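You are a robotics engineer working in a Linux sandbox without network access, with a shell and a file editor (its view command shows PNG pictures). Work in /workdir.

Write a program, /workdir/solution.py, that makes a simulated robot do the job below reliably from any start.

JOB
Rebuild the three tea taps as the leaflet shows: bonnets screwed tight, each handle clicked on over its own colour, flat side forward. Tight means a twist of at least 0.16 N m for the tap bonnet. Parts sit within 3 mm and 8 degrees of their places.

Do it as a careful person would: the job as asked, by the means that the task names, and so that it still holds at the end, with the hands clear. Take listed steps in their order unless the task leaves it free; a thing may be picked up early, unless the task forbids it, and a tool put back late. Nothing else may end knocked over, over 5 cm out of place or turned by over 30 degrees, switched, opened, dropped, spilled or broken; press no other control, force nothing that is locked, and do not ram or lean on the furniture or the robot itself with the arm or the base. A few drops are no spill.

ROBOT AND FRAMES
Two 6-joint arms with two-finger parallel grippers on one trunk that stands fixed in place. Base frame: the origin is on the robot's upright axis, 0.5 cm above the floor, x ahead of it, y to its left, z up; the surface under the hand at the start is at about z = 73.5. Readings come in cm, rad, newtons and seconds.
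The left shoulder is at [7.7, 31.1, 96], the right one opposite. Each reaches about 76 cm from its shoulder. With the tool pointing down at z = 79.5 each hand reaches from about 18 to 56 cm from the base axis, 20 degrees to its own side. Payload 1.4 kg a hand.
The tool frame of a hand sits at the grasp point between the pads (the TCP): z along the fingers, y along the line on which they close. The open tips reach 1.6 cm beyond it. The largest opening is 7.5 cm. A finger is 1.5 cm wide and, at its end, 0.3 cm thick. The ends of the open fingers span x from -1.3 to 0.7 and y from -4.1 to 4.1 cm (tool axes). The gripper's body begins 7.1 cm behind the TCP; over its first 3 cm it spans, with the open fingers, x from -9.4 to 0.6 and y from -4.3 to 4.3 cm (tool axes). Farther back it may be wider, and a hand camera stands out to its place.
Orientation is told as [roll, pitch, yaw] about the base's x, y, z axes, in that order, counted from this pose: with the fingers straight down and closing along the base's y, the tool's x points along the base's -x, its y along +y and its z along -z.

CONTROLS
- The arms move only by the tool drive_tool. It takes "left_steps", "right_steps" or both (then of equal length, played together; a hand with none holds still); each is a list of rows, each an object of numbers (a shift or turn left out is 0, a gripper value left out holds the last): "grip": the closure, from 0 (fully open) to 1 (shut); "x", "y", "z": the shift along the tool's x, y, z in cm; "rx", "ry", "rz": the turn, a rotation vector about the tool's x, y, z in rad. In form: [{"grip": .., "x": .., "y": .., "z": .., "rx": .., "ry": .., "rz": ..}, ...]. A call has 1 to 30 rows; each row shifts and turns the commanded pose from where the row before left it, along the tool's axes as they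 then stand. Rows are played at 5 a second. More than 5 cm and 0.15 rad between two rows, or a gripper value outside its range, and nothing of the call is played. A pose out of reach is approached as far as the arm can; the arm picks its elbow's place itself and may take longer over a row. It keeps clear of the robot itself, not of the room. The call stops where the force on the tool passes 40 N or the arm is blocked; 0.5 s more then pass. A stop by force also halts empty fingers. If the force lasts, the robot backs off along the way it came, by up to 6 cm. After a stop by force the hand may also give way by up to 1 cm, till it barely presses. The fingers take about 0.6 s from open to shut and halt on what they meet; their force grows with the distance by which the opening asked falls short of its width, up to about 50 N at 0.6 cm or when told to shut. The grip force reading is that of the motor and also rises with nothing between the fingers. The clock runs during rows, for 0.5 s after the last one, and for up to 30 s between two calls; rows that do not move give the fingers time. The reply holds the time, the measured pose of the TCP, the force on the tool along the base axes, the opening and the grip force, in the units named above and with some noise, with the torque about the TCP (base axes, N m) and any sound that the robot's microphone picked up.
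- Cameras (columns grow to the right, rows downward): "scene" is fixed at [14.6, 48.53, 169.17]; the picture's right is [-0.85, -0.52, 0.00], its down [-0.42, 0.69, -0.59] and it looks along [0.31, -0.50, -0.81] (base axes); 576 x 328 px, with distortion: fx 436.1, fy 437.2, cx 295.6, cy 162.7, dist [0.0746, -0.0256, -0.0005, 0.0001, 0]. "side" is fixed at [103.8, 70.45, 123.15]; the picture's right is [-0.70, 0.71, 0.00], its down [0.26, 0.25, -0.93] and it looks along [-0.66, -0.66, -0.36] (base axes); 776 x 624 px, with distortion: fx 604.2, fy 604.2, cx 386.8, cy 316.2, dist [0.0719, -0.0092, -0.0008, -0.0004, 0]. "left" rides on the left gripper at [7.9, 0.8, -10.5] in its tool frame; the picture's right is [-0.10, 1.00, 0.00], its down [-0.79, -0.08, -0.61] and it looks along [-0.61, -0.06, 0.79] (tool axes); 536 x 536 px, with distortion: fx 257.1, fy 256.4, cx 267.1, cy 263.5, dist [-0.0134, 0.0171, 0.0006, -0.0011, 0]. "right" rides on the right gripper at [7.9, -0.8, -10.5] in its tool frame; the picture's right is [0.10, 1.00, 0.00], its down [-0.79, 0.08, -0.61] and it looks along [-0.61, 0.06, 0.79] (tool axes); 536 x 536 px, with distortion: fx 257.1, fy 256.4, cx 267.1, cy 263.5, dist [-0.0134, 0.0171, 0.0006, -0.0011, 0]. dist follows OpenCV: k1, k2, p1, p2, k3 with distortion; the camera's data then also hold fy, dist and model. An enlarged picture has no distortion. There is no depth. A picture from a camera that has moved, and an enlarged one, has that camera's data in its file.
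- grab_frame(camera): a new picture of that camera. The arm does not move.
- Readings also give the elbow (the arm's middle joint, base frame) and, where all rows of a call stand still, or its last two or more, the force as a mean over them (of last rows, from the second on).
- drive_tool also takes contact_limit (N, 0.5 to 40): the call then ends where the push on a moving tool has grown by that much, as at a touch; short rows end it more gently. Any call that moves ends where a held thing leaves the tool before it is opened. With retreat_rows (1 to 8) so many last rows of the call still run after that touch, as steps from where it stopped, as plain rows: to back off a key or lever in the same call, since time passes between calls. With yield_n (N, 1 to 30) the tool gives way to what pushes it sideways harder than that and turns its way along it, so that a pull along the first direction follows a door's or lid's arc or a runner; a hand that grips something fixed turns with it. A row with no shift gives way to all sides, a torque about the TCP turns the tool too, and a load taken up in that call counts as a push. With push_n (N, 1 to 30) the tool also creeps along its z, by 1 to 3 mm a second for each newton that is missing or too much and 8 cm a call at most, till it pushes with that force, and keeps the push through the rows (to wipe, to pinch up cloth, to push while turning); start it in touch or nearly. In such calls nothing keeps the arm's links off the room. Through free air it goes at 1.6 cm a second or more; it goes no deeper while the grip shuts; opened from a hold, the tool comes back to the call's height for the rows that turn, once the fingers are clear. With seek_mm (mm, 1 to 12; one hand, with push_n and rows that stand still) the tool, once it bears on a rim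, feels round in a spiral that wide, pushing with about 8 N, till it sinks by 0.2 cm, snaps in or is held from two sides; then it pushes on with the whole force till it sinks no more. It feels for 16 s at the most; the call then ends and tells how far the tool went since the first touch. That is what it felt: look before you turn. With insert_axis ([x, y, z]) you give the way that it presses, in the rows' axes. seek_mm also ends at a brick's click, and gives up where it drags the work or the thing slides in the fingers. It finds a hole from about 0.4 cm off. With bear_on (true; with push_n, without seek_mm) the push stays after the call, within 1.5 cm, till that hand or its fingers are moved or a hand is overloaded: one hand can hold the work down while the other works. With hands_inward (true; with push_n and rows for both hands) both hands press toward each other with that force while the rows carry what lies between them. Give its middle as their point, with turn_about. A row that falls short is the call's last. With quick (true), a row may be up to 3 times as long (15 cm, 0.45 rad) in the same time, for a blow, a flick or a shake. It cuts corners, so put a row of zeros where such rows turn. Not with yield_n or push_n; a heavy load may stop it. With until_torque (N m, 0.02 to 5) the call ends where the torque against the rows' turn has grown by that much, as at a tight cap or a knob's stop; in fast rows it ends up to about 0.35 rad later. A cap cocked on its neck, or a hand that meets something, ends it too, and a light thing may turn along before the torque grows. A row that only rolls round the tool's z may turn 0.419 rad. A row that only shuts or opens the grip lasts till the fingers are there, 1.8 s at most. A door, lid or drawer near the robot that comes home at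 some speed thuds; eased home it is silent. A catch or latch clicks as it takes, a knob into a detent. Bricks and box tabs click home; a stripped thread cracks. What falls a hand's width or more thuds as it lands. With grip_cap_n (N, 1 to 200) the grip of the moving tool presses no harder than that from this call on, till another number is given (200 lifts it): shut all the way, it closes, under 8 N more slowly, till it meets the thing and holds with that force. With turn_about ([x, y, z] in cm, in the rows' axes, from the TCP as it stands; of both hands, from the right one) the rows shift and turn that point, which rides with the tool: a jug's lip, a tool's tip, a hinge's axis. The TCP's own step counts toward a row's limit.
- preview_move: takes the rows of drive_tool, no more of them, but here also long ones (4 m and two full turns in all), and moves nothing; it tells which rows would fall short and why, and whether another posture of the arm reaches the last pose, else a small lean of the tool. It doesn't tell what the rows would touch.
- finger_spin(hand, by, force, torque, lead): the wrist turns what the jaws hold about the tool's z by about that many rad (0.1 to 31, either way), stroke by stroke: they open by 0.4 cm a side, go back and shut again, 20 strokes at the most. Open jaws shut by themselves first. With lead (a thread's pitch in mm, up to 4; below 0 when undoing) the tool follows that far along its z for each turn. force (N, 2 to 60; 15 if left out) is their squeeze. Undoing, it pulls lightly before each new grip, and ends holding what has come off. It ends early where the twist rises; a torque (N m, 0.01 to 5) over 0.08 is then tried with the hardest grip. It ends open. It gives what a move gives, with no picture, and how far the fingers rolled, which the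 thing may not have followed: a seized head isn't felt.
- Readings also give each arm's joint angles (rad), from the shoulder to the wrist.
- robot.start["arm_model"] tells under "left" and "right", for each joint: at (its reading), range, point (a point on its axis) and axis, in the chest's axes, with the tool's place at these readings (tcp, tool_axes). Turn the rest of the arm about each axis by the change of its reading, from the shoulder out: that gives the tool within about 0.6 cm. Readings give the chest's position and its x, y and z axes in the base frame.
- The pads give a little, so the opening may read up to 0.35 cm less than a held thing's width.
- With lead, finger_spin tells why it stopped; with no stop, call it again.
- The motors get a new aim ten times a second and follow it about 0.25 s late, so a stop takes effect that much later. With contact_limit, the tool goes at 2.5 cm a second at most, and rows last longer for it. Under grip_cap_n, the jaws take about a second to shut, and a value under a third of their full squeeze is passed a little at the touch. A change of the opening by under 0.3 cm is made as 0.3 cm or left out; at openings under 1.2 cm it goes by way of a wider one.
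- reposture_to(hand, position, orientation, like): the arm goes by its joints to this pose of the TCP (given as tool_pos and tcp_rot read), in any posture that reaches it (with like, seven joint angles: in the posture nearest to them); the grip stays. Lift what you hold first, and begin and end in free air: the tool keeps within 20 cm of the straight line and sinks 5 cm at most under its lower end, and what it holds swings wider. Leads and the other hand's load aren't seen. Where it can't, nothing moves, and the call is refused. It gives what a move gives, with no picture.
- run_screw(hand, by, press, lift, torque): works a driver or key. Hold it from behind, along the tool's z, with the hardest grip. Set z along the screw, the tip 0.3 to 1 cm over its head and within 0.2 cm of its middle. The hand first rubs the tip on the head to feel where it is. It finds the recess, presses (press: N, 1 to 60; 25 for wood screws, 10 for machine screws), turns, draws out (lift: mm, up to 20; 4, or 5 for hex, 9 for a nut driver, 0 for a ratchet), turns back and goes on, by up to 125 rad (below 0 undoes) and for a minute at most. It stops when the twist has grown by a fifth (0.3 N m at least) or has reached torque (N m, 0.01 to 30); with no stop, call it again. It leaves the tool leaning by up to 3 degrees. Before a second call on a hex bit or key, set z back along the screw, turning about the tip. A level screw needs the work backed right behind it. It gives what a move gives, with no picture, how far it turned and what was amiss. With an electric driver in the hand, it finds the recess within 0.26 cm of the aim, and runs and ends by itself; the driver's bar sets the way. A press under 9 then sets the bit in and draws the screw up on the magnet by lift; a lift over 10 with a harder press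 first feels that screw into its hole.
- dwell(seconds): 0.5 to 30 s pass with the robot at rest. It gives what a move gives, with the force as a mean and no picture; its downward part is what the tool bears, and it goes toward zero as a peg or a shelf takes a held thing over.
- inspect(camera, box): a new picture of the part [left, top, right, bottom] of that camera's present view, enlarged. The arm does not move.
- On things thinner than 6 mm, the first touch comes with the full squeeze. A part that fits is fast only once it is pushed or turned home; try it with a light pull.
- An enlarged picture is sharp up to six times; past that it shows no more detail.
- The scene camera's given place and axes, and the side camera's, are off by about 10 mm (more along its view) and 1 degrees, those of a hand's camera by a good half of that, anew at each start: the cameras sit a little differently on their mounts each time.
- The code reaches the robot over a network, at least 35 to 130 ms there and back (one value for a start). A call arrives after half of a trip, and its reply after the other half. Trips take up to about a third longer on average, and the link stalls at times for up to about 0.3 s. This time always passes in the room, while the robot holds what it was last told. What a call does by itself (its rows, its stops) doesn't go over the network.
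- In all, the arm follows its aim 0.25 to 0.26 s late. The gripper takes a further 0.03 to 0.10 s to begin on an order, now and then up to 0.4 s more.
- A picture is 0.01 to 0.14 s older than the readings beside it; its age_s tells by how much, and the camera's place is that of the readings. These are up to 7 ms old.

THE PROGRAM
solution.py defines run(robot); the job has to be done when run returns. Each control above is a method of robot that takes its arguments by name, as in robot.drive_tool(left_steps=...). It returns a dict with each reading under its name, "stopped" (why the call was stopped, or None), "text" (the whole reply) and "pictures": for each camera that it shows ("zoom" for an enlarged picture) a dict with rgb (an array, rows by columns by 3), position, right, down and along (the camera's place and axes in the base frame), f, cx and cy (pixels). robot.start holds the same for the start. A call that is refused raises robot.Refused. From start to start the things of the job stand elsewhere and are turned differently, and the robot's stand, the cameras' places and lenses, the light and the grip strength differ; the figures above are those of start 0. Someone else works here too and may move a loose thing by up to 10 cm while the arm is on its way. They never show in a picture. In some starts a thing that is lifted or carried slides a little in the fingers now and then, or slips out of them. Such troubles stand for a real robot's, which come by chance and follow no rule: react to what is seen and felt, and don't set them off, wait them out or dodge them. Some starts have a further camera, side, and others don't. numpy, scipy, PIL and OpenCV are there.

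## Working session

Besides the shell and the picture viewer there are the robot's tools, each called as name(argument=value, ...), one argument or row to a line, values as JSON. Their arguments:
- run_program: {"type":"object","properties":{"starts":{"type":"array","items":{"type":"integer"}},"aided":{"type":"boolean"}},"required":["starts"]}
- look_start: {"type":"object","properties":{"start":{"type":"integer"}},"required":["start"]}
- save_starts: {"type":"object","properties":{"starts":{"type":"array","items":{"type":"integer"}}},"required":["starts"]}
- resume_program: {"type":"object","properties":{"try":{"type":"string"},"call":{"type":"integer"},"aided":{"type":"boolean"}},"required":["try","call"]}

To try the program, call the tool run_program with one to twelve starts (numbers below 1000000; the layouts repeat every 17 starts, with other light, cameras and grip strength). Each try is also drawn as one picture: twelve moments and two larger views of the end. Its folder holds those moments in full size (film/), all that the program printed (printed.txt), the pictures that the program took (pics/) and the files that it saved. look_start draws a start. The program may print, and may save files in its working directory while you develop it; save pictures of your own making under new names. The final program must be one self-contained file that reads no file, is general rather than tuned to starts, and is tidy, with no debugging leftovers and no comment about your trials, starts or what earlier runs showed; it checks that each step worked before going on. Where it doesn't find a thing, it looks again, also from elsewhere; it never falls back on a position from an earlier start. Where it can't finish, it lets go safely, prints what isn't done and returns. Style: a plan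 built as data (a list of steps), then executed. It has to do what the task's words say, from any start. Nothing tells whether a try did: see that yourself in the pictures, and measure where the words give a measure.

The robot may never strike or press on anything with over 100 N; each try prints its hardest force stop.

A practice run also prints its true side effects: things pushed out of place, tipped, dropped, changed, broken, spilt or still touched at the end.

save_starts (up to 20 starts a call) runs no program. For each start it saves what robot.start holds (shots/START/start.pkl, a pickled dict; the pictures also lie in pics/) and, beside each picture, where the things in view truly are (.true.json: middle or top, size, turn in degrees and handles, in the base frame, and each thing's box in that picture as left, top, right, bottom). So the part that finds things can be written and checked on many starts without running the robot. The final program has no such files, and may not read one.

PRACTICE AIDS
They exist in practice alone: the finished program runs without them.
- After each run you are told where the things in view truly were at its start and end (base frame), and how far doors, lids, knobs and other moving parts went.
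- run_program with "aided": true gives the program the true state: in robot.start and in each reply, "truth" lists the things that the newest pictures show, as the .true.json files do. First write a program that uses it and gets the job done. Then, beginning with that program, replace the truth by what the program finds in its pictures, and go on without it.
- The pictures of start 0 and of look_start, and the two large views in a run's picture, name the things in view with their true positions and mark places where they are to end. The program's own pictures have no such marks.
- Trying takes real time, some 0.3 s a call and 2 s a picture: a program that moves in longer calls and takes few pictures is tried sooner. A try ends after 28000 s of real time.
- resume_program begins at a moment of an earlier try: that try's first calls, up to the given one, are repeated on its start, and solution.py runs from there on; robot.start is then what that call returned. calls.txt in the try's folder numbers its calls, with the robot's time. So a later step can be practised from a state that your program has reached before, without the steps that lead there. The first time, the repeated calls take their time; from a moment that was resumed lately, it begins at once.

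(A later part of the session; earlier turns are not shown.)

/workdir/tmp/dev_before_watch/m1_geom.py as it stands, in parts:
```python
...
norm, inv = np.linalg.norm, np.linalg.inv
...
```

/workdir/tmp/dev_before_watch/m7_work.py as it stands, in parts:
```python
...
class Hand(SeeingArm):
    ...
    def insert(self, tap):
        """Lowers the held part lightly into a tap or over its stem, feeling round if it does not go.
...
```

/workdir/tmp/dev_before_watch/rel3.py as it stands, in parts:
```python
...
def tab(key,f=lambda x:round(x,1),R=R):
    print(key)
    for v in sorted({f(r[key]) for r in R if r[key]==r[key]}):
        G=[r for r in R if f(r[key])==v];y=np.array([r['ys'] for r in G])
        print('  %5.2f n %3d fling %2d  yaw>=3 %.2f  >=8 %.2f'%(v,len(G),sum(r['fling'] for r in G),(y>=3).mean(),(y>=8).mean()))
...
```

```bash
cd /workdir; cat dev/m9_job.py dev/m3_things.py
```

```text
from m8_stray import *  #dev

# ---------------------------------------------------------------- the job

Step = namedtuple("Step", "action part tap")
PLAN = [
    Step("survey", None, None),
    *(Step("fit", "plug", tap) for tap in reversed(TAPS)),
    *(Step("seat", "plug", tap) for tap in TAPS),
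    *(Step("fit", "stem", tap) for tap in reversed(TAPS)),
    *(Step("fit", "spring", tap) for tap in reversed(TAPS)),
    *(Step(action, "bonnet", tap) for tap in TAPS for action in ("fit", "tighten")),
    *(Step(action, "handle", tap) for tap in TAPS for action in ("fit", "click")),
]
ATTEMPTS = 6
# Searching: tiles along a side, how far (cm) the camera stands aside, and the margin that a fit has to have.
SWEEPS = ((3, 0, 0.1), (3, 14, 0.08), (9, -12, 0.14))
CALIBRATION_POSES = ((32, 25, 96, 0, -5), (34, 30, 92, 0, -15), (30, 20, 94, -20, -10))
SURVEY_POSES = ((34, 18, 98, 0, 25), (38, 26, 100, 0, 20), (36, 8, 100, -10, 20), (42, 20, 96, 0, 20), (30, 30, 102, 0, 15))


class Job:
    def __init__(self, robot):
        self.robot = robot
        self.parts = [Part(name, kind.board, pose((kind.column, y, BOARD_TOP[kind.board])))
                      for name, kind in KINDS.items() for y in BOARD_ROWS]
        self.hands = [Retriever(robot, side, self.parts) for side in ("left", "right")]

    def use(self, hand):
        for other in self.hands:
            if other is not hand:
                other.park()
        return hand

    def free_hands(self):
        """The empty hands. If there is none, one lays its part down."""
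        if all(hand.held for hand in self.hands):
            self.use(self.hands[0]).lay_down(TAPS)
        return [hand for hand in self.hands if not hand.held]

    def easiest(self, parts, costs_of, limit=np.inf):
        """The hand, part and grip with the least cost, or None if that is not under the limit."""
        costs, hand, part = min(((costs_of(hand, part), hand, part) for hand in self.free_hands() for part in parts),
                                key=lambda option: option[0].min())
        say('   EASIEST', hand.side, self.parts.index(part), cheapest(costs)[0] * 5 - 177, cheapest(costs)[1] * 10 - 180, costs.min())  #dev
        if costs.min() < limit:
            return self.use(hand), part, grips_on(part.kind)[cheapest(costs)]

    def part_in(self, name, tap):
        return next((part for part in self.parts if (part.name, part.tap) == (name, tap)), None)

    def survey(self, *_):
        """Finds the cameras' mounts, the stand, the boards and the handles' colours."""
        for hand, board in zip(self.hands, BOARD_TOP):
            for spot in CALIBRATION_POSES:
                hand.stand_at(*spot, FULL_OPENING)
                if hand.calibrate():
                    break
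            else:
                raise Trouble(f"the {hand.side} camera does not show its fingers")
            missing = [board, "stand"]
            for spot in SURVEY_POSES:
                self.use(hand).stand_at(*spot, 0)
                view = hand.picture()
                missing = [name for name in missing if not hand.find(name, view)]
                if not missing:
                    break
            else:
                raise Trouble(f"the {missing[0]} is not found")
        for hand, other in itertools.permutations(self.hands):
            for name, at in list(other.places.items()):
                hand.places.setdefault(name, hand.places["stand"] @ inv(other.places["stand"]) @ at)
        if not any(self.read_colours(self.hands[1], spot) for spot in SURVEY_POSES):
            raise Trouble("the handles' colours can't be told")

    def read_colours(self, hand, spot):
        """Tells the handles apart by the colours that they show from this spot, if these leave no doubt."""
        hand.stand_at(*spot, FULL_OPENING)
        hand.look("peg board")
        handles = [part for part in self.parts if part.name == "handle"]
        spots = [(0, y, z) for y in (-0.7, 0, 0.7) for z in np.linspace(1, 6, 8)]
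        seen = hand.colours(np.vstack([carry(hand.where(part), spots) for part in handles]))
        seen = unit(seen.reshape(len(handles), -1, 3).sum(1))
        match, order = max(((seen * unit([TINTS[c] for c in order])).sum(), order) for order in itertools.permutations(TAPS))
        say('colours', order, match, seen.ravel())  #dev
        for part, colour in zip(handles, order):
            part.colour = colour if match > 0.85 * len(handles) else "any"
        return handles[0].colour != "any"

    def search(self, part, tap):
        """Looks for a lost part in the tap, then on the table ever farther round where it was last, and then
        again from other places. Tells whether it is found within reach."""
        def hand_over(place, aside):
            hand = self.use(max(self.free_hands(), key=lambda hand: hand.outward * carry(hand.places["stand"], place)[1]))
            hand.peer_at(carry(hand.places["stand"], place), aside)
            return hand

        def in_the_tap():
            if self.part_in(part.name, tap):
                return False
            hand = hand_over((0, TAPS[tap], 0), 0)
            return hand.confirm(part, hand.places["stand"] @ in_tap(tap, part.kind.seat, yaw_of(part.at)), 0.06, tap)

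        def on_the_table(count, aside, margin):
            for place in carry(last, part.middle) * (1, 1, 0) + square(TILE - 1, count):
                x, y, _ = carry(self.hands[0].places["stand"], place)
                if 16 < x < 76 and abs(y) < 58:
                    hand = hand_over(place, aside)
                    fit = hand.scan(part, carry(hand.places["stand"], place))
                    if fit.support > part.kind.support + margin / 2 and hand.confirm(part, fit.pose, margin):
                        if any(np.isfinite(other.grip_costs(part, other.where(part))).any() for other in self.hands):
                            return True
                        part.on, part.at = None, last
            return False

        say('   SEARCH', part.name, part.at[:3, 3])  #dev
        last = part.at
        return in_the_tap() or any(on_the_table(*sweep) for sweep in SWEEPS)

    def spares(self, name, tap):
        """The part of this kind that is in the tap, or else those that could go there. Lost ones are sought first."""
        if inside := self.part_in(name, tap):
            return [inside]
        wanted = [part for part in self.parts if part.name == name and part.colour in ("any", tap)]
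        for part in wanted:
            if not (part.on or part.missing):
                part.missing = not self.search(part, tap)
        spares = [part for part in wanted if part.tap == tap] or [part for part in wanted if part.on and not part.tap]
        if not spares:
            raise Trouble(f"no {name} for the {tap} tap is to be found")
        return spares

    def fetch(self, name, tap, taps):
        """Gets a part for a tap into a hand, in a grip that is good for all these taps. Gives that hand."""
        for _ in range(5):
            spares = self.spares(name, tap)
            hand = next((hand for hand in self.hands if hand.held in spares), None) or self.take_up(spares, taps)
            if np.isfinite(hand.putting_costs(hand.held, taps, inv(hand.held.at))):
                return self.use(hand)
            self.use(hand).lay_down(taps)
        raise Trouble(f"the {name} can't be taken the right way up")

    def take_up(self, spares, taps):
        """Picks the part that is easiest to bring to the taps, straight or else by way of the table."""
        sample, grips = spares[0], grips_on(spares[0].kind)[:, :18:9]
        ways = ((lambda hand: np.tile(hand.putting_costs(sample, taps, grips).repeat(9, axis=1), 2), REGRIP_COST),
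                (lambda hand: hand.detours(sample, taps)[2], np.inf))
        for costs_of, limit in ways:
            onward = {hand: costs_of(hand) for hand in self.hands}
            if choice := self.easiest(spares, lambda hand, part: hand.grip_costs(part, hand.where(part)) + onward[hand], limit):
                hand, part, grip = choice
                hand.pick(part, grip)
                return hand
        for hand in self.hands:
            if hand.held:
                self.use(hand).lay_down(TAPS)
        raise Trouble(f"no hand can take the {sample.name}")

    def fit(self, name, tap):
        """Brings a part to its tap, or sets the one that is askew in it in afresh. A spring makes way for its stem."""
        if self.spares(name, tap)[0].sits:
            return
        if name == "stem" and self.part_in("spring", tap) and not self.part_in("stem", tap):
            self.fetch("spring", tap, [tap]).lay_down([tap])
        hand = self.fetch(name, tap, [tap])
        part, stem, seat = hand.held, self.part_in("stem", tap), hand.insert(tap)
        if name == "spring":
            stem.sprung = True
            hand.ease_down(seat, stem)
        else:
            hand.relax()
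        hand.leave_in(tap)
        if not part.sits:
            raise Trouble(f"the {name} is askew in the {tap} tap")

    def seat(self, name, tap):
        """Pushes a plug down to the bottom of its tap, with a stem."""
        part = self.part_in(name, tap)
        if not part.fast:
            self.fetch("stem", tap, TAPS).press_home(part)
            part.fast = not part.proud
        if not part.fast:
            raise Trouble(f"the plug sticks in the {tap} tap")

    def reach(self, part, costs_of):
        """The hand and grip that are best for working on a part in its tap."""
        if choice := self.easiest([part], costs_of):
            return choice[::2]
        raise Trouble(f"no hand reaches the {part.name} of the {part.tap} tap")

    def tighten(self, name, tap):
        def stroke_costs(hand, part):
            costs = hand.grip_costs(part, hand.where(part))
            return np.max([np.roll(costs, k, axis=1) for k in range(round(STROKE / np.ptp(SPINS[:2])) + 1)], axis=0)

        part = self.part_in(name, tap)
        if not part.fast:
            part.at = in_tap(tap, part.at[2, 3])
            hand, grip = self.reach(part, stroke_costs)
            tight = hand.screw(part, grip)
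            hand.see_tap(tap)
            part.fast = tight and not part.proud
            say('   TIGHT', tight)  #dev
        if not part.fast:
            raise Trouble(f"the bonnet of the {tap} tap is not tight")
        part.at = in_tap(tap, part.kind.seat)

    def click(self, name, tap):
        """Clicks a handle on. One that has clicked on askew is pulled off, to be fitted afresh."""
        def turning_costs(hand, part):
            straight = hand.where(part) @ flat_pose(0, 0, 0, -wrap(yaw_of(part.at), np.pi))
            return hand.grip_costs(part, hand.where(part)) + hand.grip_costs(part, straight)

        def done():
            return part.fast and abs(wrap(yaw_of(part.at), np.pi)) < 5 * DEG

        part = self.part_in(name, tap)
        if not done():
            hand, grip = self.reach(part, turning_costs)
            (hand.pick if part.fast else hand.click_on)(part, grip)
        if not done():
            raise Trouble(f"the {tap} handle is not clicked on straight")

    def carry_out(self, step):
        """Tries a step a few times, after making good what has come undone at its tap. Tells whether it worked."""
        steps = [other for other in PLAN[:PLAN.index(step) + 1] if other.tap == step.tap]
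        for attempt in range(ATTEMPTS):
            note_step(self, step, attempt)  #dev
            try:
                for hand in self.hands if attempt else ():
                    hand.back_off()
                for other in steps:
                    getattr(self, other.action)(other.part, other.tap)
                return True
            except (Trouble, self.robot.Refused) as trouble:
                problem = trouble
                say('TROUBLE', len(LOG) - 1, problem)  #dev
        print("Giving up on a step:", problem)
        self.clear_hands()
        return False

    def clear_hands(self):
        """Lays down what the hands hold and takes them away from the work."""
        for hand in self.hands * 2:
            with contextlib.suppress(Trouble, self.robot.Refused):
                hand.back_off()
                if hand.held:
                    self.use(hand).lay_down(TAPS)
                hand.park()


def run(robot):
    job, undone = Job(robot), []
    for step in PLAN:
        if dev_skip(job, step): continue  #dev
        if any(failed.tap in (None, step.tap) for failed in undone) or not job.carry_out(step):
            undone.append(step)
    job.clear_hands()
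    for step in undone:
        print("Not done:", *filter(None, (step.action, step.tap, step.part)))
from m2_shape import *  #dev

# ---------------------------------------------------------------- the things of the job
# A part's frame has z along its axis and its origin where the part bears on its seat.
# The tap stand's and the boards' frames lie on the table, x pointing away from the worker.

TAPS = {"red": 9.5, "yellow": 0.0, "green": -9.5}
NECK_TOP = 9.7
BOARD_HALF = (9.5, 8.5)
BOARD_TOP = {"drain board": 1.2, "peg board": 0.8}
BOARD_ROWS = (5.5, 0.0, -5.5)
FULL_OPENING = 7.5
PLUG_SQUASH = 0.955

# column: where on its board; support: the least share of its edges that a picture shows; size: between the
# pads, along its axes; room: how much wider the fingers open; hold: the pads' height on it; squeeze and
# push, to get it in: N. Its heights in the tap: clear of it, surely gone in, the lowest while it is held, and seated.
Kind = namedtuple("Kind", "board column support size room hold squeeze push clear entered lowest seat")
KINDS = {
    "plug": Kind("drain board", -6.0, 0.28, (2.2, 2.2, 2.0), 1.6, 1.8, 12, 4, 9.7, 9.45, 8.9, 7.0),
    "stem": Kind("drain board", 0.0, 0.47, (0.8, 0.8, 4.8), 1.6, 2.2, 45, 4, 10.2, 9.27, 8.7, 9.0),
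    "spring": Kind("drain board", 6.0, 0.27, (1.5, 1.5, 2.0), 1.4, 1.5, 18, 0, 13.0, 10.6, 9.0, 9.36),
    "bonnet": Kind("peg board", -5.0, 0.32, (4.2, 4.2, 3.0), 1.1, 1.0, 30, 4, 13.0, 9.65, 9.3, 8.8),
    "handle": Kind("peg board", 4.5, 0.35, (1.2, 2.85, 6.3), 1.6, 5.2, 45, 4, 13.0, 12.2, 11.85, 11.75),
}
# How a part can lie on level ground: its lean, and its turn about its own axis, in degrees.
RESTS = {"plug": ((0, 0), (90, 0), (180, 0)), "stem": ((99, 0),), "spring": ((0, 0), (90, 0)),
         "bonnet": ((0, 0), (90, 0), (122, 0), (180, 0)), "handle": ((93, 0), (85, 90))}


def patch(xs, ys, z, tint):
    return box(xs, ys, (z - 0.01, z), tint)


def tap_shape(colour):
    return shape_of(
        Lathe([(0.735, 3.39), (0.84, 5.6), (1.69, 6.46), (1.69, 7.28)], "black"),
        Lathe([(1.71, 7.28), (1.71, 8.29)], colour, {0: colour}),
        Lathe([(1.69, 8.29), (1.69, 8.62), (1.54, 8.72), (1.54, 9.58), (1.5, NECK_TOP)], "black",
              {0: "black"}, 1.21),
        patch((-3.99, -2.01), (-3.79, 3.79), 0.52, colour))


def stand_shape():
    along_x, along_y = turn((0, np.pi / 2, 0)), turn((np.pi / 2, 0, 0))
    shape = shape_of(patch((-4.23, 8.8), (-14.32, 14.32), 0.5, "any"))
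    shape.append((Lathe([(1.58, -12.32), (1.58, 12.32)], "any"), pose((6.5, 0, 7), along_y)))
    for colour, y in TAPS.items():
        shape += placed(tap_shape(colour), pose((0, y, 0)))
        shape.append((Lathe([(0.8, 1.4), (0.8, 3.6), (1.15, 3.6), (1.15, 5)], None), pose((0, y, 7), along_x)))
    post = Lathe([(1.6, 0.5), (1.6, 0.8), (1, 0.8), (1, 6)], None)
    return shape + [(post, pose((6.5, y, 0))) for y in (-4.75, 4.75)]


def board_shape(name):
    (x, y), top = BOARD_HALF, BOARD_TOP[name]
    pegs = [(Lathe([(0.35, 0), (0.35, 1)], None), pose((KINDS["handle"].column, row, top))) for row in BOARD_ROWS]
    return shape_of(box((-x, x), (-y, y), (0, top), "blue")) + pegs * (name == "peg board")


@functools.cache
def handle_shape(colour):
    levels = ((0.605, 0.88, 1.2), (0.62, 1.44, 6.0), (0.52, 1.2, 6.4))
    corners = [(a * x, b * y, z) for thick, wide, z in levels for a in (1, -1) for b in (1, -1)
               for x, y in ((thick, wide - 0.15), (thick - 0.15, wide))]
    return shape_of(Union(Lathe([(0.92, 0), (0.92, 1.27)], colour), Block(corners, colour)),
                    patch((-0.55, 0.55), (-1.15, 1.15), 6.4, "any"))


PART_SHAPES = {
    "plug": shape_of(Lathe([(0.86, 0), (1.15, 0.39), (1.15, 2)], "red", {2: "any"}, 0.44)),
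    "stem": shape_of(Lathe([(0.22, -0.8), (0.39, -0.55), (0.39, 0), (0.95, 0), (0.95, 0.31), (0.4, 0.31), (0.4, 3.75),
                            (0.26, 4)], "any")),
    "spring": [(Coil(0.657, 0.093, [(0, 0.095), (0.6, 0.11), (5.4, 1.896), (6, 1.911)]), flat_pose(0, 0, 0, -np.pi / 2))],
    "bonnet": shape_of(Lathe([(2.09, 0), (2.09, 1.6), (1.2, 3)], "any", {1: "any", 2: "any"}, 0.476)),
}
SPRING_ROOM = shape_of(Lathe([(0.47, 0.31), (0.47, 2.35)], None))
FIXTURE_SHAPES = {"stand": stand_shape(), **{name: board_shape(name) for name in BOARD_TOP}}


class Part:
    """A loose part. It lies at `at` in the frame of `on`: a board, the stand or a hand; None while it is lost.
    fast: pushed, screwed or clicked home; stray: away from its place on the board; missing: sought in vain;
    sprung: a stem that may have a spring on it."""

    def __init__(self, name, on, at):
        self.name, self.on, self.at, self.colour, self.tap = name, on, at, "any", None
        self.fast = self.stray = self.missing = self.sprung = False

    @property
    def kind(self):
        return KINDS[self.name]._replace(hold=3.15) if self.sprung else KINDS[self.name]

    @property
    def shape(self):
        return handle_shape(self.colour) if self.name == "handle" else PART_SHAPES[self.name] + SPRING_ROOM * self.sprung

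    @property
    def middle(self):
        return ball_round(self.shape[0][0])[0]

    def width(self, grips):
        """How wide it is between the pads in these grips, which are poses of the tool in its frame."""
        return norm(grips[..., :3, 1] * self.kind.size, axis=-1)

    def gape(self, grips):
        return np.minimum(self.width(grips) + self.kind.room, FULL_OPENING).round(1)

    def rests(self, yaws):
        """The poses in which it can lie on level ground with its middle over the origin."""
        poses = [pose(rotation=turn((0, lean * DEG, 0)) @ turn(UP * spin * DEG)) @ pose(-self.middle)
                 for lean, spin in RESTS[self.name]]
        return [flat_pose(0, 0, -corners_of(placed(self.shape, p))[:, 2].min(), yaw) @ p for p in poses for yaw in yaws]

    @property
    def rise(self):
        """How far it is above its seat in the tap."""
        return self.at[2, 3] - self.kind.seat

    @property
    def steady(self):
        """Whether its place is so sure that it helps to find what it stands on."""
        return self.fast and self.name == "bonnet" if self.tap else not self.stray

    @property
    def proud(self):
        return self.rise > 0.28

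    def would_sit(self, tap, at):
        """Whether it is down in a tap and upright at this pose."""
        return at[2, 3] < self.kind.entered and lean_of(at) < 7 * DEG and norm(at[:2, 3] - (0, TAPS[tap])) < 0.7

    @property
    def sits(self):
        return bool(self.tap) and self.would_sit(self.tap, raised(self.at, -0.1))


@functools.cache
def hand_shape(opening):
    """Both fingers, the gripper's body and the wrist in the tool frame."""
    levels = ((1.6, 0.6, -0.5, -0.04, 0.26), (-0.93, 0.62, -2.79, 0.07, 0.68), (-2.6, 0.64, -4.24, 0.14, 1.33),
              (-4.0, 0.65, -5.73, 0.2, 1.91), (-6.0, 0.6, -9.0, 0.25, 2.8))
    shape = shape_of(box((-9.4, 0.6), (-4.8, 4.8), (-12, -5.9)), box((-8, -0.8), (-3.6, 3.6), (-27, -12)))
    for side in (1, -1):
        rings = [[(x, side * (opening / 2 + y), z) for x in (front, back) for y in (inner, outer)]
                 for z, front, back, inner, outer in levels]
        shape += shape_of(Union(*(Block(rings[k] + rings[k + 1], "black" if k < 3 else None) for k in range(4))))
    return shape


def board_pattern():
    x, y = BOARD_HALF
    return [((-x - 3, x + 3), (-y - 3, y + 3), "any"), ((-x, x), (-y, y), "blue")]


def stand_pattern():
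    labels = [((-4, -2), (y - 3.8, y + 3.8), colour) for colour, y in TAPS.items()]
    return [((-4.2, 0), (-14.3, 14.3), "any"), *labels]
```

```bash
cd /workdir; cat dev/x12.py dev/x8.py dev/build.py dev/devlog.py; cat dev/cyc.py
```

```text
# experiment: releases of the spring with random tilt, height and push
BUDGET = 2600
PLAN[:] = [s for s in PLAN if s.part in (None, 'plug', 'stem')] + [Step('cycle', 'spring', None)]
_rng = np.random.default_rng()
def tr(name, spot):
    e = LOG[-1]
    T = [t for t in e.get('truth') or e.get('r', {}).get('truth') or [] if name in t['name'] and norm(spot - t['centre']) < 4]
    return T[0] if T else None
def cycle(self, *_):
    OUT = []
    for k, tap in enumerate(reversed(TAPS)):
      try:
        end = len(LOG) + (BUDGET - 100 - len(LOG)) / (3 - k) * (1.3 if k < 2 else 1)
        hand = self.fetch('spring', tap, [tap]); part = hand.held
        seat = hand.insert(tap)
        for n in range(200):
            theta = _rng.choice([0, 0, 1.5, 3]); way = turn(UP * _rng.uniform(0, 6.28))[0]; mode = _rng.choice(['press', 'touch', 'drop'])
            if n % 4 == 0: hand.look('stand')
            for again in range(6):
                spot = carry(hand.places['stand'], (0, TAPS[tap], 10.36))
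                goal = about(spot, turn(way * theta * DEG)) @ hand.places['stand'] @ seat @ inv(part.at)
                hand.go(raised(goal, 0.8), step=0.3, learn=0.2)
                hand.steer(raised(goal, {'press': 0.03, 'touch': 0.0, 'drop': 0.22}[mode]), carry(part.at, part.middle))
                if mode == 'press':
                    for _ in range(5):
                        if hand.force[2] > 3: break
                        hand.play([raised(hand.aim, -0.15)])
                hand.see_held()
                a, b = tr('stem', spot), tr('spring', spot)
                if a and b and a['tilt'] < 2 and b['centre'][2] < a['centre'][2] + .05: break
            else: raise Trouble('no good pose')
            at = inv(hand.places['stand']) @ hand.where(part)
            r = dict(tap=tap, n=n, call=len(LOG), theta=theta, way=way, mode=str(mode), stem=a, spring=b, at=at, tool=inv(hand.places['stand']) @ hand.tool, force=hand.force, w=hand.opening, again=again)
            hand.grip(2.9)
            part.on, part.at, part.tap = 'stand', at, tap
            a, b = tr('stem', spot), tr('spring', spot)
            ok = bool(a and b and a['tilt'] < 12 and b['centre'][2] < a['centre'][2] + .3)
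            r.update(stem2=a, spring2=b, ok=ok); OUT.append(r); _pk.dump(OUT, open('cyc.pkl', 'wb'))
            if not ok or len(LOG) > end: break
            part.at = flat_pose(*at[:2, 3], at[2, 3] + b['centre'][2] - r['spring']['centre'][2], yaw_of(at))
            hand.relax()
            g = carry(hand.where(part), UP * 1.5) - carry(hand.tool, PAD)
            if norm(g) > 0.3 or abs(hand.tool[2, 1]) > 1 * DEG:
                y = hand.tool[:3, 1]
                hand.settle(pose(g) @ about(carry(hand.tool, PAD), align(y, unit(y * (1, 1, 0)))) @ hand.tool, PAD, 0.1)
            hand.grip(0, 18)
            part.on, part.at, part.tap = hand.side, inv(hand.tool) @ hand.where(part), None
            part.at[1, 3] -= carry(part.at, UP * 1.5)[1]
            part.at = about(PAD, align(part.at[:3, 2], unit(part.at[:3, 2] * (1, 0, 1)))) @ part.at
            seat = in_tap(tap, 9.36, yaw_of(inv(hand.places['stand']) @ hand.where(part)))
        hand.go(raised(hand.tool, 5), step=0.5)
      except Trouble as t:
        say('TROUBLE', len(LOG) - 1, t); self.clear_hands()
Job.cycle = cycle
Job.survey = functools.cache(Job.survey)
# experiment: spring and bonnet put on and taken off again and again
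BUDGET = 2700
PLAN[:] = [s for s in PLAN if s.part in (None, 'plug', 'stem')] + [Step('cycle', 'spring', None)]
def cycle(self, *_):
    live = list(TAPS)
    def once(name, tap):
        hand = self.fetch(name, tap, [tap])
        part, seated = hand.held, hand.insert(tap)
        if name == 'spring':
            self.part_in('stem', tap).sprung = True
            hand.ease_down(seated, self.part_in('stem', tap))
        else: hand.relax()
        hand.leave_in(tap)
        return part.sits and self.part_in('stem', tap).sits
    for tap in ('red', 'yellow', 'green'):
        for n in range(8):
            say('STEP', 99, 'call', len(LOG), 'fit spring', tap, 'attempt 0')
            try: ok = once('spring', tap)
            except Trouble as t:
                say('TROUBLE', len(LOG) - 1, t); ok = any(h.held for h in self.hands)
                for h in self.hands: h.back_off()
            say('CYC', tap, n, ok)
            if not ok: break
        if any(h.held for h in self.hands): self.clear_hands()
        elif ok:
            with contextlib.suppress(Trouble):
                hand = self.fetch('bonnet', tap, [tap])
                for n in range(2):
                    say('STEP', 99, 'call', len(LOG), 'fit bonnet', tap, 'attempt 0')
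                    hand.insert(tap)
                    if n < 1: hand.go(raised(hand.tool, 4.5), step=0.3)
                hand.relax(); hand.leave_in(tap)
            if any(h.held for h in self.hands): self.clear_hands()
Job.cycle = cycle
Job.survey = functools.cache(Job.survey)
"""python3 dev/build.py [final | dev | experiment.py] [RUN CALL]: joins the modules into solution.py (with RUN CALL: for resume_program)"""
import sys,glob,re,pickle,base64
D='/workdir/dev/';mode=sys.argv[1] if len(sys.argv)>1 else 'dev'
out=[]
for f in sorted(glob.glob(D+'m[0-9]*.py')):
    L=[l for l in open(f).read().split('\n') if not re.match(r'from m\d\w* import \*',l)]
    if mode=='final': L=[l for l in L if not l.endswith('#dev')]
    out.append('\n'.join(L).strip('\n'))
    if mode!='final' and f.endswith('m1_geom.py'): out.append(open(D+'devlog.py').read())
if mode not in('final','dev'): out.append(open(D+mode).read())
if len(sys.argv)>2:
    s=pickle.load(open(f'/workdir/runs/{sys.argv[2]}/snaps.pkl','rb'))[int(sys.argv[3])]
    out.append('import base64\nRESUME=_pk.loads(base64.b64decode(%r))'%base64.b64encode(s))
if mode!='final': out.append('''_run=run
class _Proxy:
    def __init__(s,r,start): s._r=r;s.start=start
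    def __getattr__(s,k): return getattr(s._r,k)
def run(robot):
    import traceback
    if RESUME:
        st=RESUME[3]
        for p in st['pictures'].values(): p['rgb']=np.zeros(p['rgb'],np.uint8)
        robot=_Proxy(robot,st)
    try: _run(robot)
    except (Exception,Budget): say(traceback.format_exc());print(traceback.format_exc()[-600:])
    finally: save_log()''')
open('/workdir/solution.py','w').write('\n\n\n'.join(out)+'\n')
compile(open('/workdir/solution.py').read(),'solution.py','exec')
import pickle as _pk, time as _tm
np.set_printoptions(precision=2, suppress=True, linewidth=200)
LOG = []
BUDGET = 2800
SNAPS = {}
RESUME = None
def say(*a):
    open('out.txt', 'a').write(' '.join('%.2f' % x if isinstance(x, (float, np.floating)) else str(x) for x in a) + '\n')
class Budget(BaseException): pass
def note_move(arm, reply):
    if not hasattr(arm, 'aim'): return
    if len(LOG) > BUDGET: raise Budget()
    r = {a: b for a, b in reply.items() if a not in ('pictures', 'text')}
    LOG.append(dict(kind='move', side=arm.side, aim=arm.aim, read=arm.posture, skew=arm.skew, q=arm.angles, sag=arm.sag, r=r))
    if r.get('heard') or r['stopped']: say('   !!', len(LOG) - 1, r['time'], r['stopped'], r.get('heard'))
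def _pack(reply):
    p = dict(list(reply['pictures'].values())[0]); p['rgb'] = cv2.imencode('.jpg', np.asarray(p['rgb']), [cv2.IMWRITE_JPEG_QUALITY, 95, cv2.IMWRITE_JPEG_SAMPLING_FACTOR, cv2.IMWRITE_JPEG_SAMPLING_FACTOR_444])[1]
    return p
def note_pic(arm, reply, **k):
    LOG.append(dict(kind='pic', side=arm.side, pic=_pack(reply), read=arm.posture, skew=arm.skew, w=arm.opening, truth=reply.get('truth'), **k))
def save_log():
    [_pk.dump(LOG[k:k + 500], open('log%d.pkl' % (k // 500), 'wb')) for k in range(0, len(LOG), 500)]; _pk.dump(SNAPS, open('snaps.pkl', 'wb'))
    say('END calls', len(LOG), 'cpu', _tm.process_time())
def note_fit(what, fit):
    next(e for e in LOG[::-1] if e['kind'] == 'pic')['fits'].append((what, fit.pose, fit.support))
def true_near(part, at):
    T = [t for t in next(e for e in LOG[::-1] if e['kind'] == 'pic')['truth'] or [] if part.name in t['name']]
    if not T: return ''
    c = carry(at, part.middle); t = min(T, key=lambda t: norm(c - t['centre']))
    return 'TRUE %s tilt %s yaw %s d %s' % (t['centre'], t['tilt'], t['yaw'], (c - t['centre']).round(1))
def note_step(job, step, attempt):
    say('STEP', PLAN.index(step), 'call', len(LOG), *step, 'attempt', attempt)
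    SNAPS[len(LOG)] = _pk.dumps((PLAN.index(step), [dict(vars(p)) for p in job.parts], [{k: v for k, v in vars(h).items() if k not in ('robot', 'parts', 'wide', 'chain')} for h in job.hands],
        {k: ({c: {**p, 'rgb': np.shape(p['rgb'])} for c, p in v.items()} if k == 'pictures' else v) for k, v in job.robot.start.items()}))
def dev_skip(job, step):
    global RESUME
    if not RESUME: return False
    if PLAN.index(step) < RESUME[0]: return True
    for p, d in zip(job.parts, RESUME[1]): vars(p).update(d)
    for h, d in zip(job.hands, RESUME[2]): vars(h).update(d)
    RESUME = None
def dev_scene(job):
    for h in job.hands: h.park(); h.stand_at(16, 54, 100, 65, 0)
    for cam in ('scene', 'side'):
        if cam not in job.robot.start['pictures']: continue
        v = View(job.robot.start['pictures'][cam])
        for y in (-30, 0, 30):
            px = v.project(carry(inv(v.stated), [(x, y + d, 74) for x in (30, 72) for d in (-17, 17)]))
            r = job.robot.inspect(camera=cam, box=[int(e) for e in (*np.maximum(px.min(0), 0), *np.minimum(px.max(0), v.size))])
            LOG.append(dict(kind='scene', cam=cam, y=y, pic=_pack(r), truth=r.get('truth'), places=dict(job.hands[0].places), parts=[(p.name, p.on, p.at, p.colour) for p in job.parts]))
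    say('SCENE', len(LOG) - 1)
    for h in job.hands: h.stand_at(30, 33, 97, 0, 20)
def dev_lost(job, part):
    if not getattr(part, 'noted', 0):
        part.noted = 1; say('LOST', part.name, part.at[:3, 3]); dev_scene(job)
        for h in job.hands:
            for spot in ((38, 26, 96, 0, 10), (36, 6, 96, -10, 10)):
                h.stand_at(*spot, 0); h.look('stand')
            h.park()
    return False
import sys;sys.path.insert(0,'/workdir/dev')
from v import *
import pickle
R=[]
w=lambda x:abs((x+180)%360-180)
for d in sorted(sum([glob.glob('/workdir/runs/'+g) for g in sys.argv[1:]],[])):
    try: X=pickle.load(open(d+'/cyc.pkl','rb'))
    except: continue
    for r in X:
        r['run']=d[-3:];r['rat']=max(w(r['stem']['yaw']-r['stem2']['yaw']),w(r['spring']['yaw']-r['spring2']['yaw'])) if r['ok'] else 99
        r['ts']=r['spring']['tilt'];r['tt']=r['stem']['tilt'];d3=np.subtract(r['spring']['centre'],r['stem']['centre'])
        r['ecc']=round(norm(d3[:2]),2);r['gap']=round(d3[2]+.3,1);W=turn(UP*yaw_of(r['tool']))
        r['miss']=(carry(r['at'],(0,0,1))-(0,TAPS[r['tap']],10.36))@W;r['lean']=r['at'][:3,2]@W/DEG;r['m']=round(norm(r['miss'][:2])*20)/20
        R.append(r)
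def tab(k,R=R):
    print(k,'  '.join('%s: %d/%d(%d)'%(v,sum(not r['ok'] for r in G),len(G),sum(5<=r['rat']<99 for r in G)) for v in sorted({r[k] for r in R}) for G in [[r for r in R if r[k]==v]]))
if __name__=='__main__':
    for k in('run','theta','mode','ts','tt','ecc','gap','m'): tab(k)
    for r in R:
        if r['rat']>=10: print(r['run'],r['tap'],r['n'],r['mode'],r['theta'],'ts',r['ts'],'tt',r['tt'],'ecc',r['ecc'],'gap',r['gap'],'miss',r['miss'].round(2),'lean',r['lean'][:2].round(1),'fz',r['force'][2],'rat',r['rat'])
```

```bash
cd /workdir; export OMP_NUM_THREADS=1; ls runs | tail -30 | tr '\n' ' '; python3 dev/cyc.py '044*'; cat > tmp/q.py <<'E'
import sys; sys.argv=['', '044*']; sys.path.insert(0,'dev')
from cyc import *
for r in R: r['bz']=round(r['miss'][2]*20)/20
tab('bz')
for v in sorted({r['bz'] for r in R}):
    G=[r for r in R if r['bz']==v]; print(v,len(G),'gap',np.mean([r['gap'] for r in G]).round(2),'fz',np.mean([r['force'][2] for r in G]).round(1),'lat',np.mean([norm(r['miss'][:2]) for r in G]).round(2), 'stemtilt',np.mean([r['tt'] for r in G]).round(2))
E
python3 tmp/q.py; cat dev/rel3.py
```

```text
041_start359 042_start360 042_start361 042_start362 042_start363 042_start364 042_start365 042_start366 042_start367 042_start368 042_start369 042_start370 042_start371 043_start360 043_start363 043_start369 043_start370 044_start361 044_start362 044_start363 044_start364 044_start365 044_start366 044_start369 044_start370 045_start361 045_start363 045_start368 045_start369 045_start370 run 361: 2/62(0)  362: 0/10(0)  363: 0/14(0)  364: 1/37(0)  365: 1/38(0)  366: 0/44(0)  369: 3/17(0)  370: 1/21(0)
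theta 0.0: 3/129(0)  1.5: 2/51(0)  3.0: 3/63(0)
mode drop: 5/87(0)  press: 3/83(0)  touch: 0/73(0)
ts 0: 1/56(0)  1: 2/87(0)  2: 2/42(0)  3: 2/44(0)  4: 1/14(0)
tt 0: 5/208(0)  1: 3/35(0)
ecc 0.0: 0/47(0)  0.1: 7/136(0)  0.14: 1/54(0)  0.2: 0/4(0)  0.22: 0/2(0)
gap -0.1: 1/26(0)  0.0: 1/127(0)  0.1: 0/32(0)  0.2: 4/28(0)  0.3: 2/30(0)
m 0.0: 0/12(0)  0.05: 1/85(0)  0.1: 3/83(0)  0.15: 2/35(0)  0.2: 2/17(0)  0.25: 0/7(0)  0.3: 0/4(0)
361 yellow 47 drop 3.0 ts 3 tt 0 ecc 0.1 gap 0.2 miss [0.16 0.03 0.22] lean [-0.3  3.1] fz 0.6 rat 99
361 red 8 press 1.5 ts 1 tt 1 ecc 0.1 gap -0.1 miss [ 0.14  0.16 -0.4 ] lean [ 1.2 -1. ] fz 4.3 rat 99
364 green 9 press 0.0 ts 4 tt 1 ecc 0.1 gap 0.2 miss [ 0.14 -0.06  0.18] lean [-0.3  0.2] fz 1.9 rat 99
365 red 7 drop 3.0 ts 3 tt 0 ecc 0.1 gap 0.3 miss [-0.04  0.04  0.31] lean [-4.3 -0.3] fz -0.3 rat 99
369 green 3 drop 3.0 ts 1 tt 1 ecc 0.14 gap 0.3 miss [-0.07  0.06  0.29] lean [ 1.6 -1.9] fz 0.2 rat 99
369 yellow 11 press 1.5 ts 2 tt 0 ecc 0.1 gap -0.0 miss [ 0.12  0.17 -0.15] lean [-2.1 -1.5] fz 0.9 rat 99
369 red 0 drop 0.0 ts 2 tt 0 ecc 0.1 gap 0.2 miss [-0.1  -0.07  0.21] lean [ 0.3 -0. ] fz 0.2 rat 99
370 red 5 drop 0.0 ts 0 tt 0 ecc 0.1 gap 0.2 miss [0.06 0.05 0.15] lean [0.1 0.2] fz 0.8 rat 99
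bz -0.65: 0/1(0)  -0.4: 1/2(0)  -0.35: 0/1(0)  -0.3: 0/3(0)  -0.25: 0/4(0)  -0.2: 0/5(0)  -0.15: 1/14(0)  -0.1: 0/22(0)  -0.05: 0/35(0)  0.0: 0/36(0)  0.05: 0/23(0)  0.1: 0/20(0)  0.15: 1/19(0)  0.2: 3/20(0)  0.25: 0/22(0)  0.3: 2/11(0)  0.35: 0/3(0)  0.4: 0/1(0)  0.5: 0/1(0)
-0.65 1 gap -0.1 fz 2.7 lat 0.19 stemtilt 0.0
-0.4 2 gap -0.05 fz 2.4 lat 0.18 stemtilt 1.0
-0.35 1 gap 0.0 fz 5.8 lat 0.1 stemtilt 0.0
-0.3 3 gap -0.03 fz 2.7 lat 0.11 stemtilt 0.33
-0.25 4 gap -0.02 fz 0.7 lat 0.12 stemtilt 0.0
-0.2 5 gap 0.02 fz 2.8 lat 0.12 stemtilt 0.2
-0.15 14 gap 0.0 fz 2.0 lat 0.13 stemtilt 0.07
-0.1 22 gap -0.02 fz 2.1 lat 0.12 stemtilt 0.18
-0.05 35 gap -0.0 fz 2.3 lat 0.1 stemtilt 0.09
0.0 36 gap -0.01 fz 1.5 lat 0.09 stemtilt 0.25
0.05 23 gap 0.02 fz 0.5 lat 0.08 stemtilt 0.22
0.1 20 gap 0.04 fz 0.2 lat 0.08 stemtilt 0.1
0.15 19 gap 0.11 fz 0.2 lat 0.06 stemtilt 0.0
0.2 20 gap 0.18 fz 0.4 lat 0.1 stemtilt 0.1
0.25 22 gap 0.23 fz -0.1 lat 0.08 stemtilt 0.09
0.3 11 gap 0.25 fz 0.3 lat 0.1 stemtilt 0.18
0.35 3 gap 0.3 fz 0.0 lat 0.15 stemtilt 0.0
0.4 1 gap 0.3 fz 0.7 lat 0.07 stemtilt 1.0
0.5 1 gap 0.3 fz 0.2 lat 0.31 stemtilt 0.0
"""rel3.py GLOB..: rattle (yaw change) at spring releases"""
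import sys;sys.path.insert(0,'/workdir/dev')
from v import *
import pickle
R=[]
for d in sorted(sum([glob.glob('/workdir/runs/'+g) for g in sys.argv[1:]],[])):
    L=log(d.split('/')[-1]);TR=lambda k:(L[k].get('truth') or L[k].get('r',{}).get('truth') or [])
    for i in range(10,len(L)-4):
        e,p=L[i],L[i-1]
        if e['kind']=='move' and p['kind']=='pic' and 1.3<p['w']<1.6 and e['r'][e['side']+'_grip_width']>2 and any(n=='spring' and on==e['side'] for n,on,*_ in p['parts']):
            pad=carry(p['read']@p['skew'],(-.1,0,1.25))
            def tr(k,n):
                X=[t for t in TR(k) if n in t['name'] and norm((pad-t['centre'])*(1,1,.5))<2.5];return X[0] if X else None
            a,b,c,f=tr(i-1,'spring'),tr(i-1,'stem'),tr(i+2,'spring'),tr(i+2,'stem')
            if not(a and b): continue
            at=[a_ for n,on,a_,_ in p['parts'] if on==e['side']][0];bel=inv(p['places']['stand'])@p['read']@p['skew']@at
            fl=not(c and f) or f['tilt']>10
            w=lambda x:abs((x+180)%360-180)
            M=[m for m in L[i-12:i] if m['kind']=='move']
            R.append(dict(run=d[-12:],i=i,fling=fl,ys=99 if fl else w(c['yaw']-a['yaw']),yt=99 if fl else w(f['yaw']-b['yaw']),gap=a['centre'][2]-b['centre'][2]+.3,drop=np.nan if fl else a['centre'][2]-c['centre'][2],ecc=norm(np.subtract(a['centre'],b['centre'])[:2]),ts=a['tilt'],tt=b['tilt'],z=bel[2,3],w=p['w'],dq=(M[-1]['aim']-M[-1]['read'])[2,3] if M else np.nan))
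pickle.dump(R,open('/workdir/tmp/rel3.pkl','wb'))
print(len(R),sum(r['fling'] for r in R))
def tab(key,f=lambda x:round(x,1),R=R):
    print(key)
    for v in sorted({f(r[key]) for r in R if r[key]==r[key]}):
        G=[r for r in R if f(r[key])==v];y=np.array([r['ys'] for r in G])
        print('  %5.2f n %3d fling %2d  yaw>=3 %.2f  >=8 %.2f'%(v,len(G),sum(r['fling'] for r in G),(y>=3).mean(),(y>=8).mean()))
tab('tt');U=[r for r in R if r['tt']<2]
for k in('gap','drop','ecc','ts','z'): tab(k,R=U)
for r in U:
    if r['fling']: print({k:(round(float(v),2) if not isinstance(v,str) else v) for k,v in r.items()})
```

```bash
cd /workdir; export OMP_NUM_THREADS=1; python3 dev/rel3.py '039*' '040*' '041*' '042*'; python3 - <<'E'
import pickle,numpy as np
R=pickle.load(open('/workdir/tmp/rel3.pkl','rb'))
for v in sorted({round((r['z']-9.36)*20)/20 for r in R}):
    G=[r for r in R if round((r['z']-9.36)*20)/20==v]; print(v,len(G),'gap',np.round([r['gap'] for r in G],1).tolist(),sum(r['fling'] for r in G))
E
```

```text
107 3
tt
   0.00 n  96 fling  2  yaw>=3 0.02  >=8 0.02
   1.00 n   6 fling  1  yaw>=3 0.17  >=8 0.17
   2.00 n   3 fling  0  yaw>=3 0.00  >=8 0.00
   8.00 n   1 fling  0  yaw>=3 0.00  >=8 0.00
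  15.00 n   1 fling  0  yaw>=3 0.00  >=8 0.00
gap
  -0.10 n   4 fling  0  yaw>=3 0.00  >=8 0.00
   0.00 n  36 fling  1  yaw>=3 0.03  >=8 0.03
   0.10 n  36 fling  2  yaw>=3 0.06  >=8 0.06
   0.20 n  18 fling  0  yaw>=3 0.00  >=8 0.00
   0.30 n   7 fling  0  yaw>=3 0.00  >=8 0.00
   0.40 n   1 fling  0  yaw>=3 0.00  >=8 0.00
drop
  -0.10 n   1 fling  0  yaw>=3 0.00  >=8 0.00
   0.00 n  26 fling  0  yaw>=3 0.00  >=8 0.00
   0.10 n  37 fling  0  yaw>=3 0.00  >=8 0.00
   0.20 n  25 fling  0  yaw>=3 0.00  >=8 0.00
   0.30 n   8 fling  0  yaw>=3 0.00  >=8 0.00
   0.40 n   2 fling  0  yaw>=3 0.00  >=8 0.00
ecc
   0.00 n  34 fling  0  yaw>=3 0.00  >=8 0.00
   0.10 n  67 fling  3  yaw>=3 0.04  >=8 0.04
   0.20 n   1 fling  0  yaw>=3 0.00  >=8 0.00
ts
   0.00 n  37 fling  0  yaw>=3 0.00  >=8 0.00
   1.00 n  51 fling  3  yaw>=3 0.06  >=8 0.06
   2.00 n   9 fling  0  yaw>=3 0.00  >=8 0.00
   3.00 n   4 fling  0  yaw>=3 0.00  >=8 0.00
   4.00 n   1 fling  0  yaw>=3 0.00  >=8 0.00
z
   9.20 n   3 fling  0  yaw>=3 0.00  >=8 0.00
   9.30 n  30 fling  1  yaw>=3 0.03  >=8 0.03
   9.40 n  40 fling  0  yaw>=3 0.00  >=8 0.00
   9.50 n  29 fling  2  yaw>=3 0.07  >=8 0.07
{'run': '042_start363', 'i': 651.0, 'fling': 1.0, 'ys': 99.0, 'yt': 99.0, 'gap': 0.1, 'drop': nan, 'ecc': 0.14, 'ts': 1.0, 'tt': 1.0, 'z': 9.52, 'w': 1.45, 'dq': -0.74}
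{'run': '042_start369', 'i': 461.0, 'fling': 1.0, 'ys': 99.0, 'yt': 99.0, 'gap': 0.0, 'drop': nan, 'ecc': 0.14, 'ts': 1.0, 'tt': 0.0, 'z': 9.34, 'w': 1.46, 'dq': -0.83}
{'run': '042_start370', 'i': 686.0, 'fling': 1.0, 'ys': 99.0, 'yt': 99.0, 'gap': 0.1, 'drop': nan, 'ecc': 0.1, 'ts': 1.0, 'tt': 0.0, 'z': 9.54, 'w': 1.43, 'dq': -0.61}
-0.15 2 gap [0.3, 0.1] 0
-0.1 10 gap [0.0, -0.0, -0.1, -0.0, -0.1, 0.1, 0.0, 0.2, -0.1, 0.0] 0
-0.05 15 gap [0.0, 0.0, 0.1, 0.1, 0.0, 0.1, 0.2, 0.1, 0.0, 0.0, 0.0, 0.0, -0.0, 0.1, 0.0] 0
0.0 23 gap [0.0, 0.1, 0.0, 0.1, 0.0, 0.1, -0.0, 0.0, 0.0, 0.0, 0.1, 0.0, 0.0, 0.0, -0.1, -0.0, 0.0, 0.0, 0.0, 0.1, 0.0, 0.1, 0.2] 1
0.05 22 gap [0.2, -0.0, 0.1, 0.2, 0.0, 0.1, 0.2, 0.1, 0.0, 0.1, 0.1, 0.1, 0.0, 0.1, 0.0, 0.1, 0.1, 0.0, 0.1, 0.2, 0.1, 0.1] 0
0.1 12 gap [0.1, 0.3, 0.2, 0.2, 0.1, 0.0, 0.1, 0.1, 0.2, 0.2, 0.0, 0.2] 0
0.15 18 gap [0.2, 0.2, 0.2, 0.1, 0.3, 0.1, 0.3, 0.1, 0.2, 0.4, 0.2, 0.1, 0.1, 0.3, 0.1, 0.3, 0.1, 0.2] 1
0.2 5 gap [0.2, 0.1, 0.0, 0.3, 0.1] 1
```

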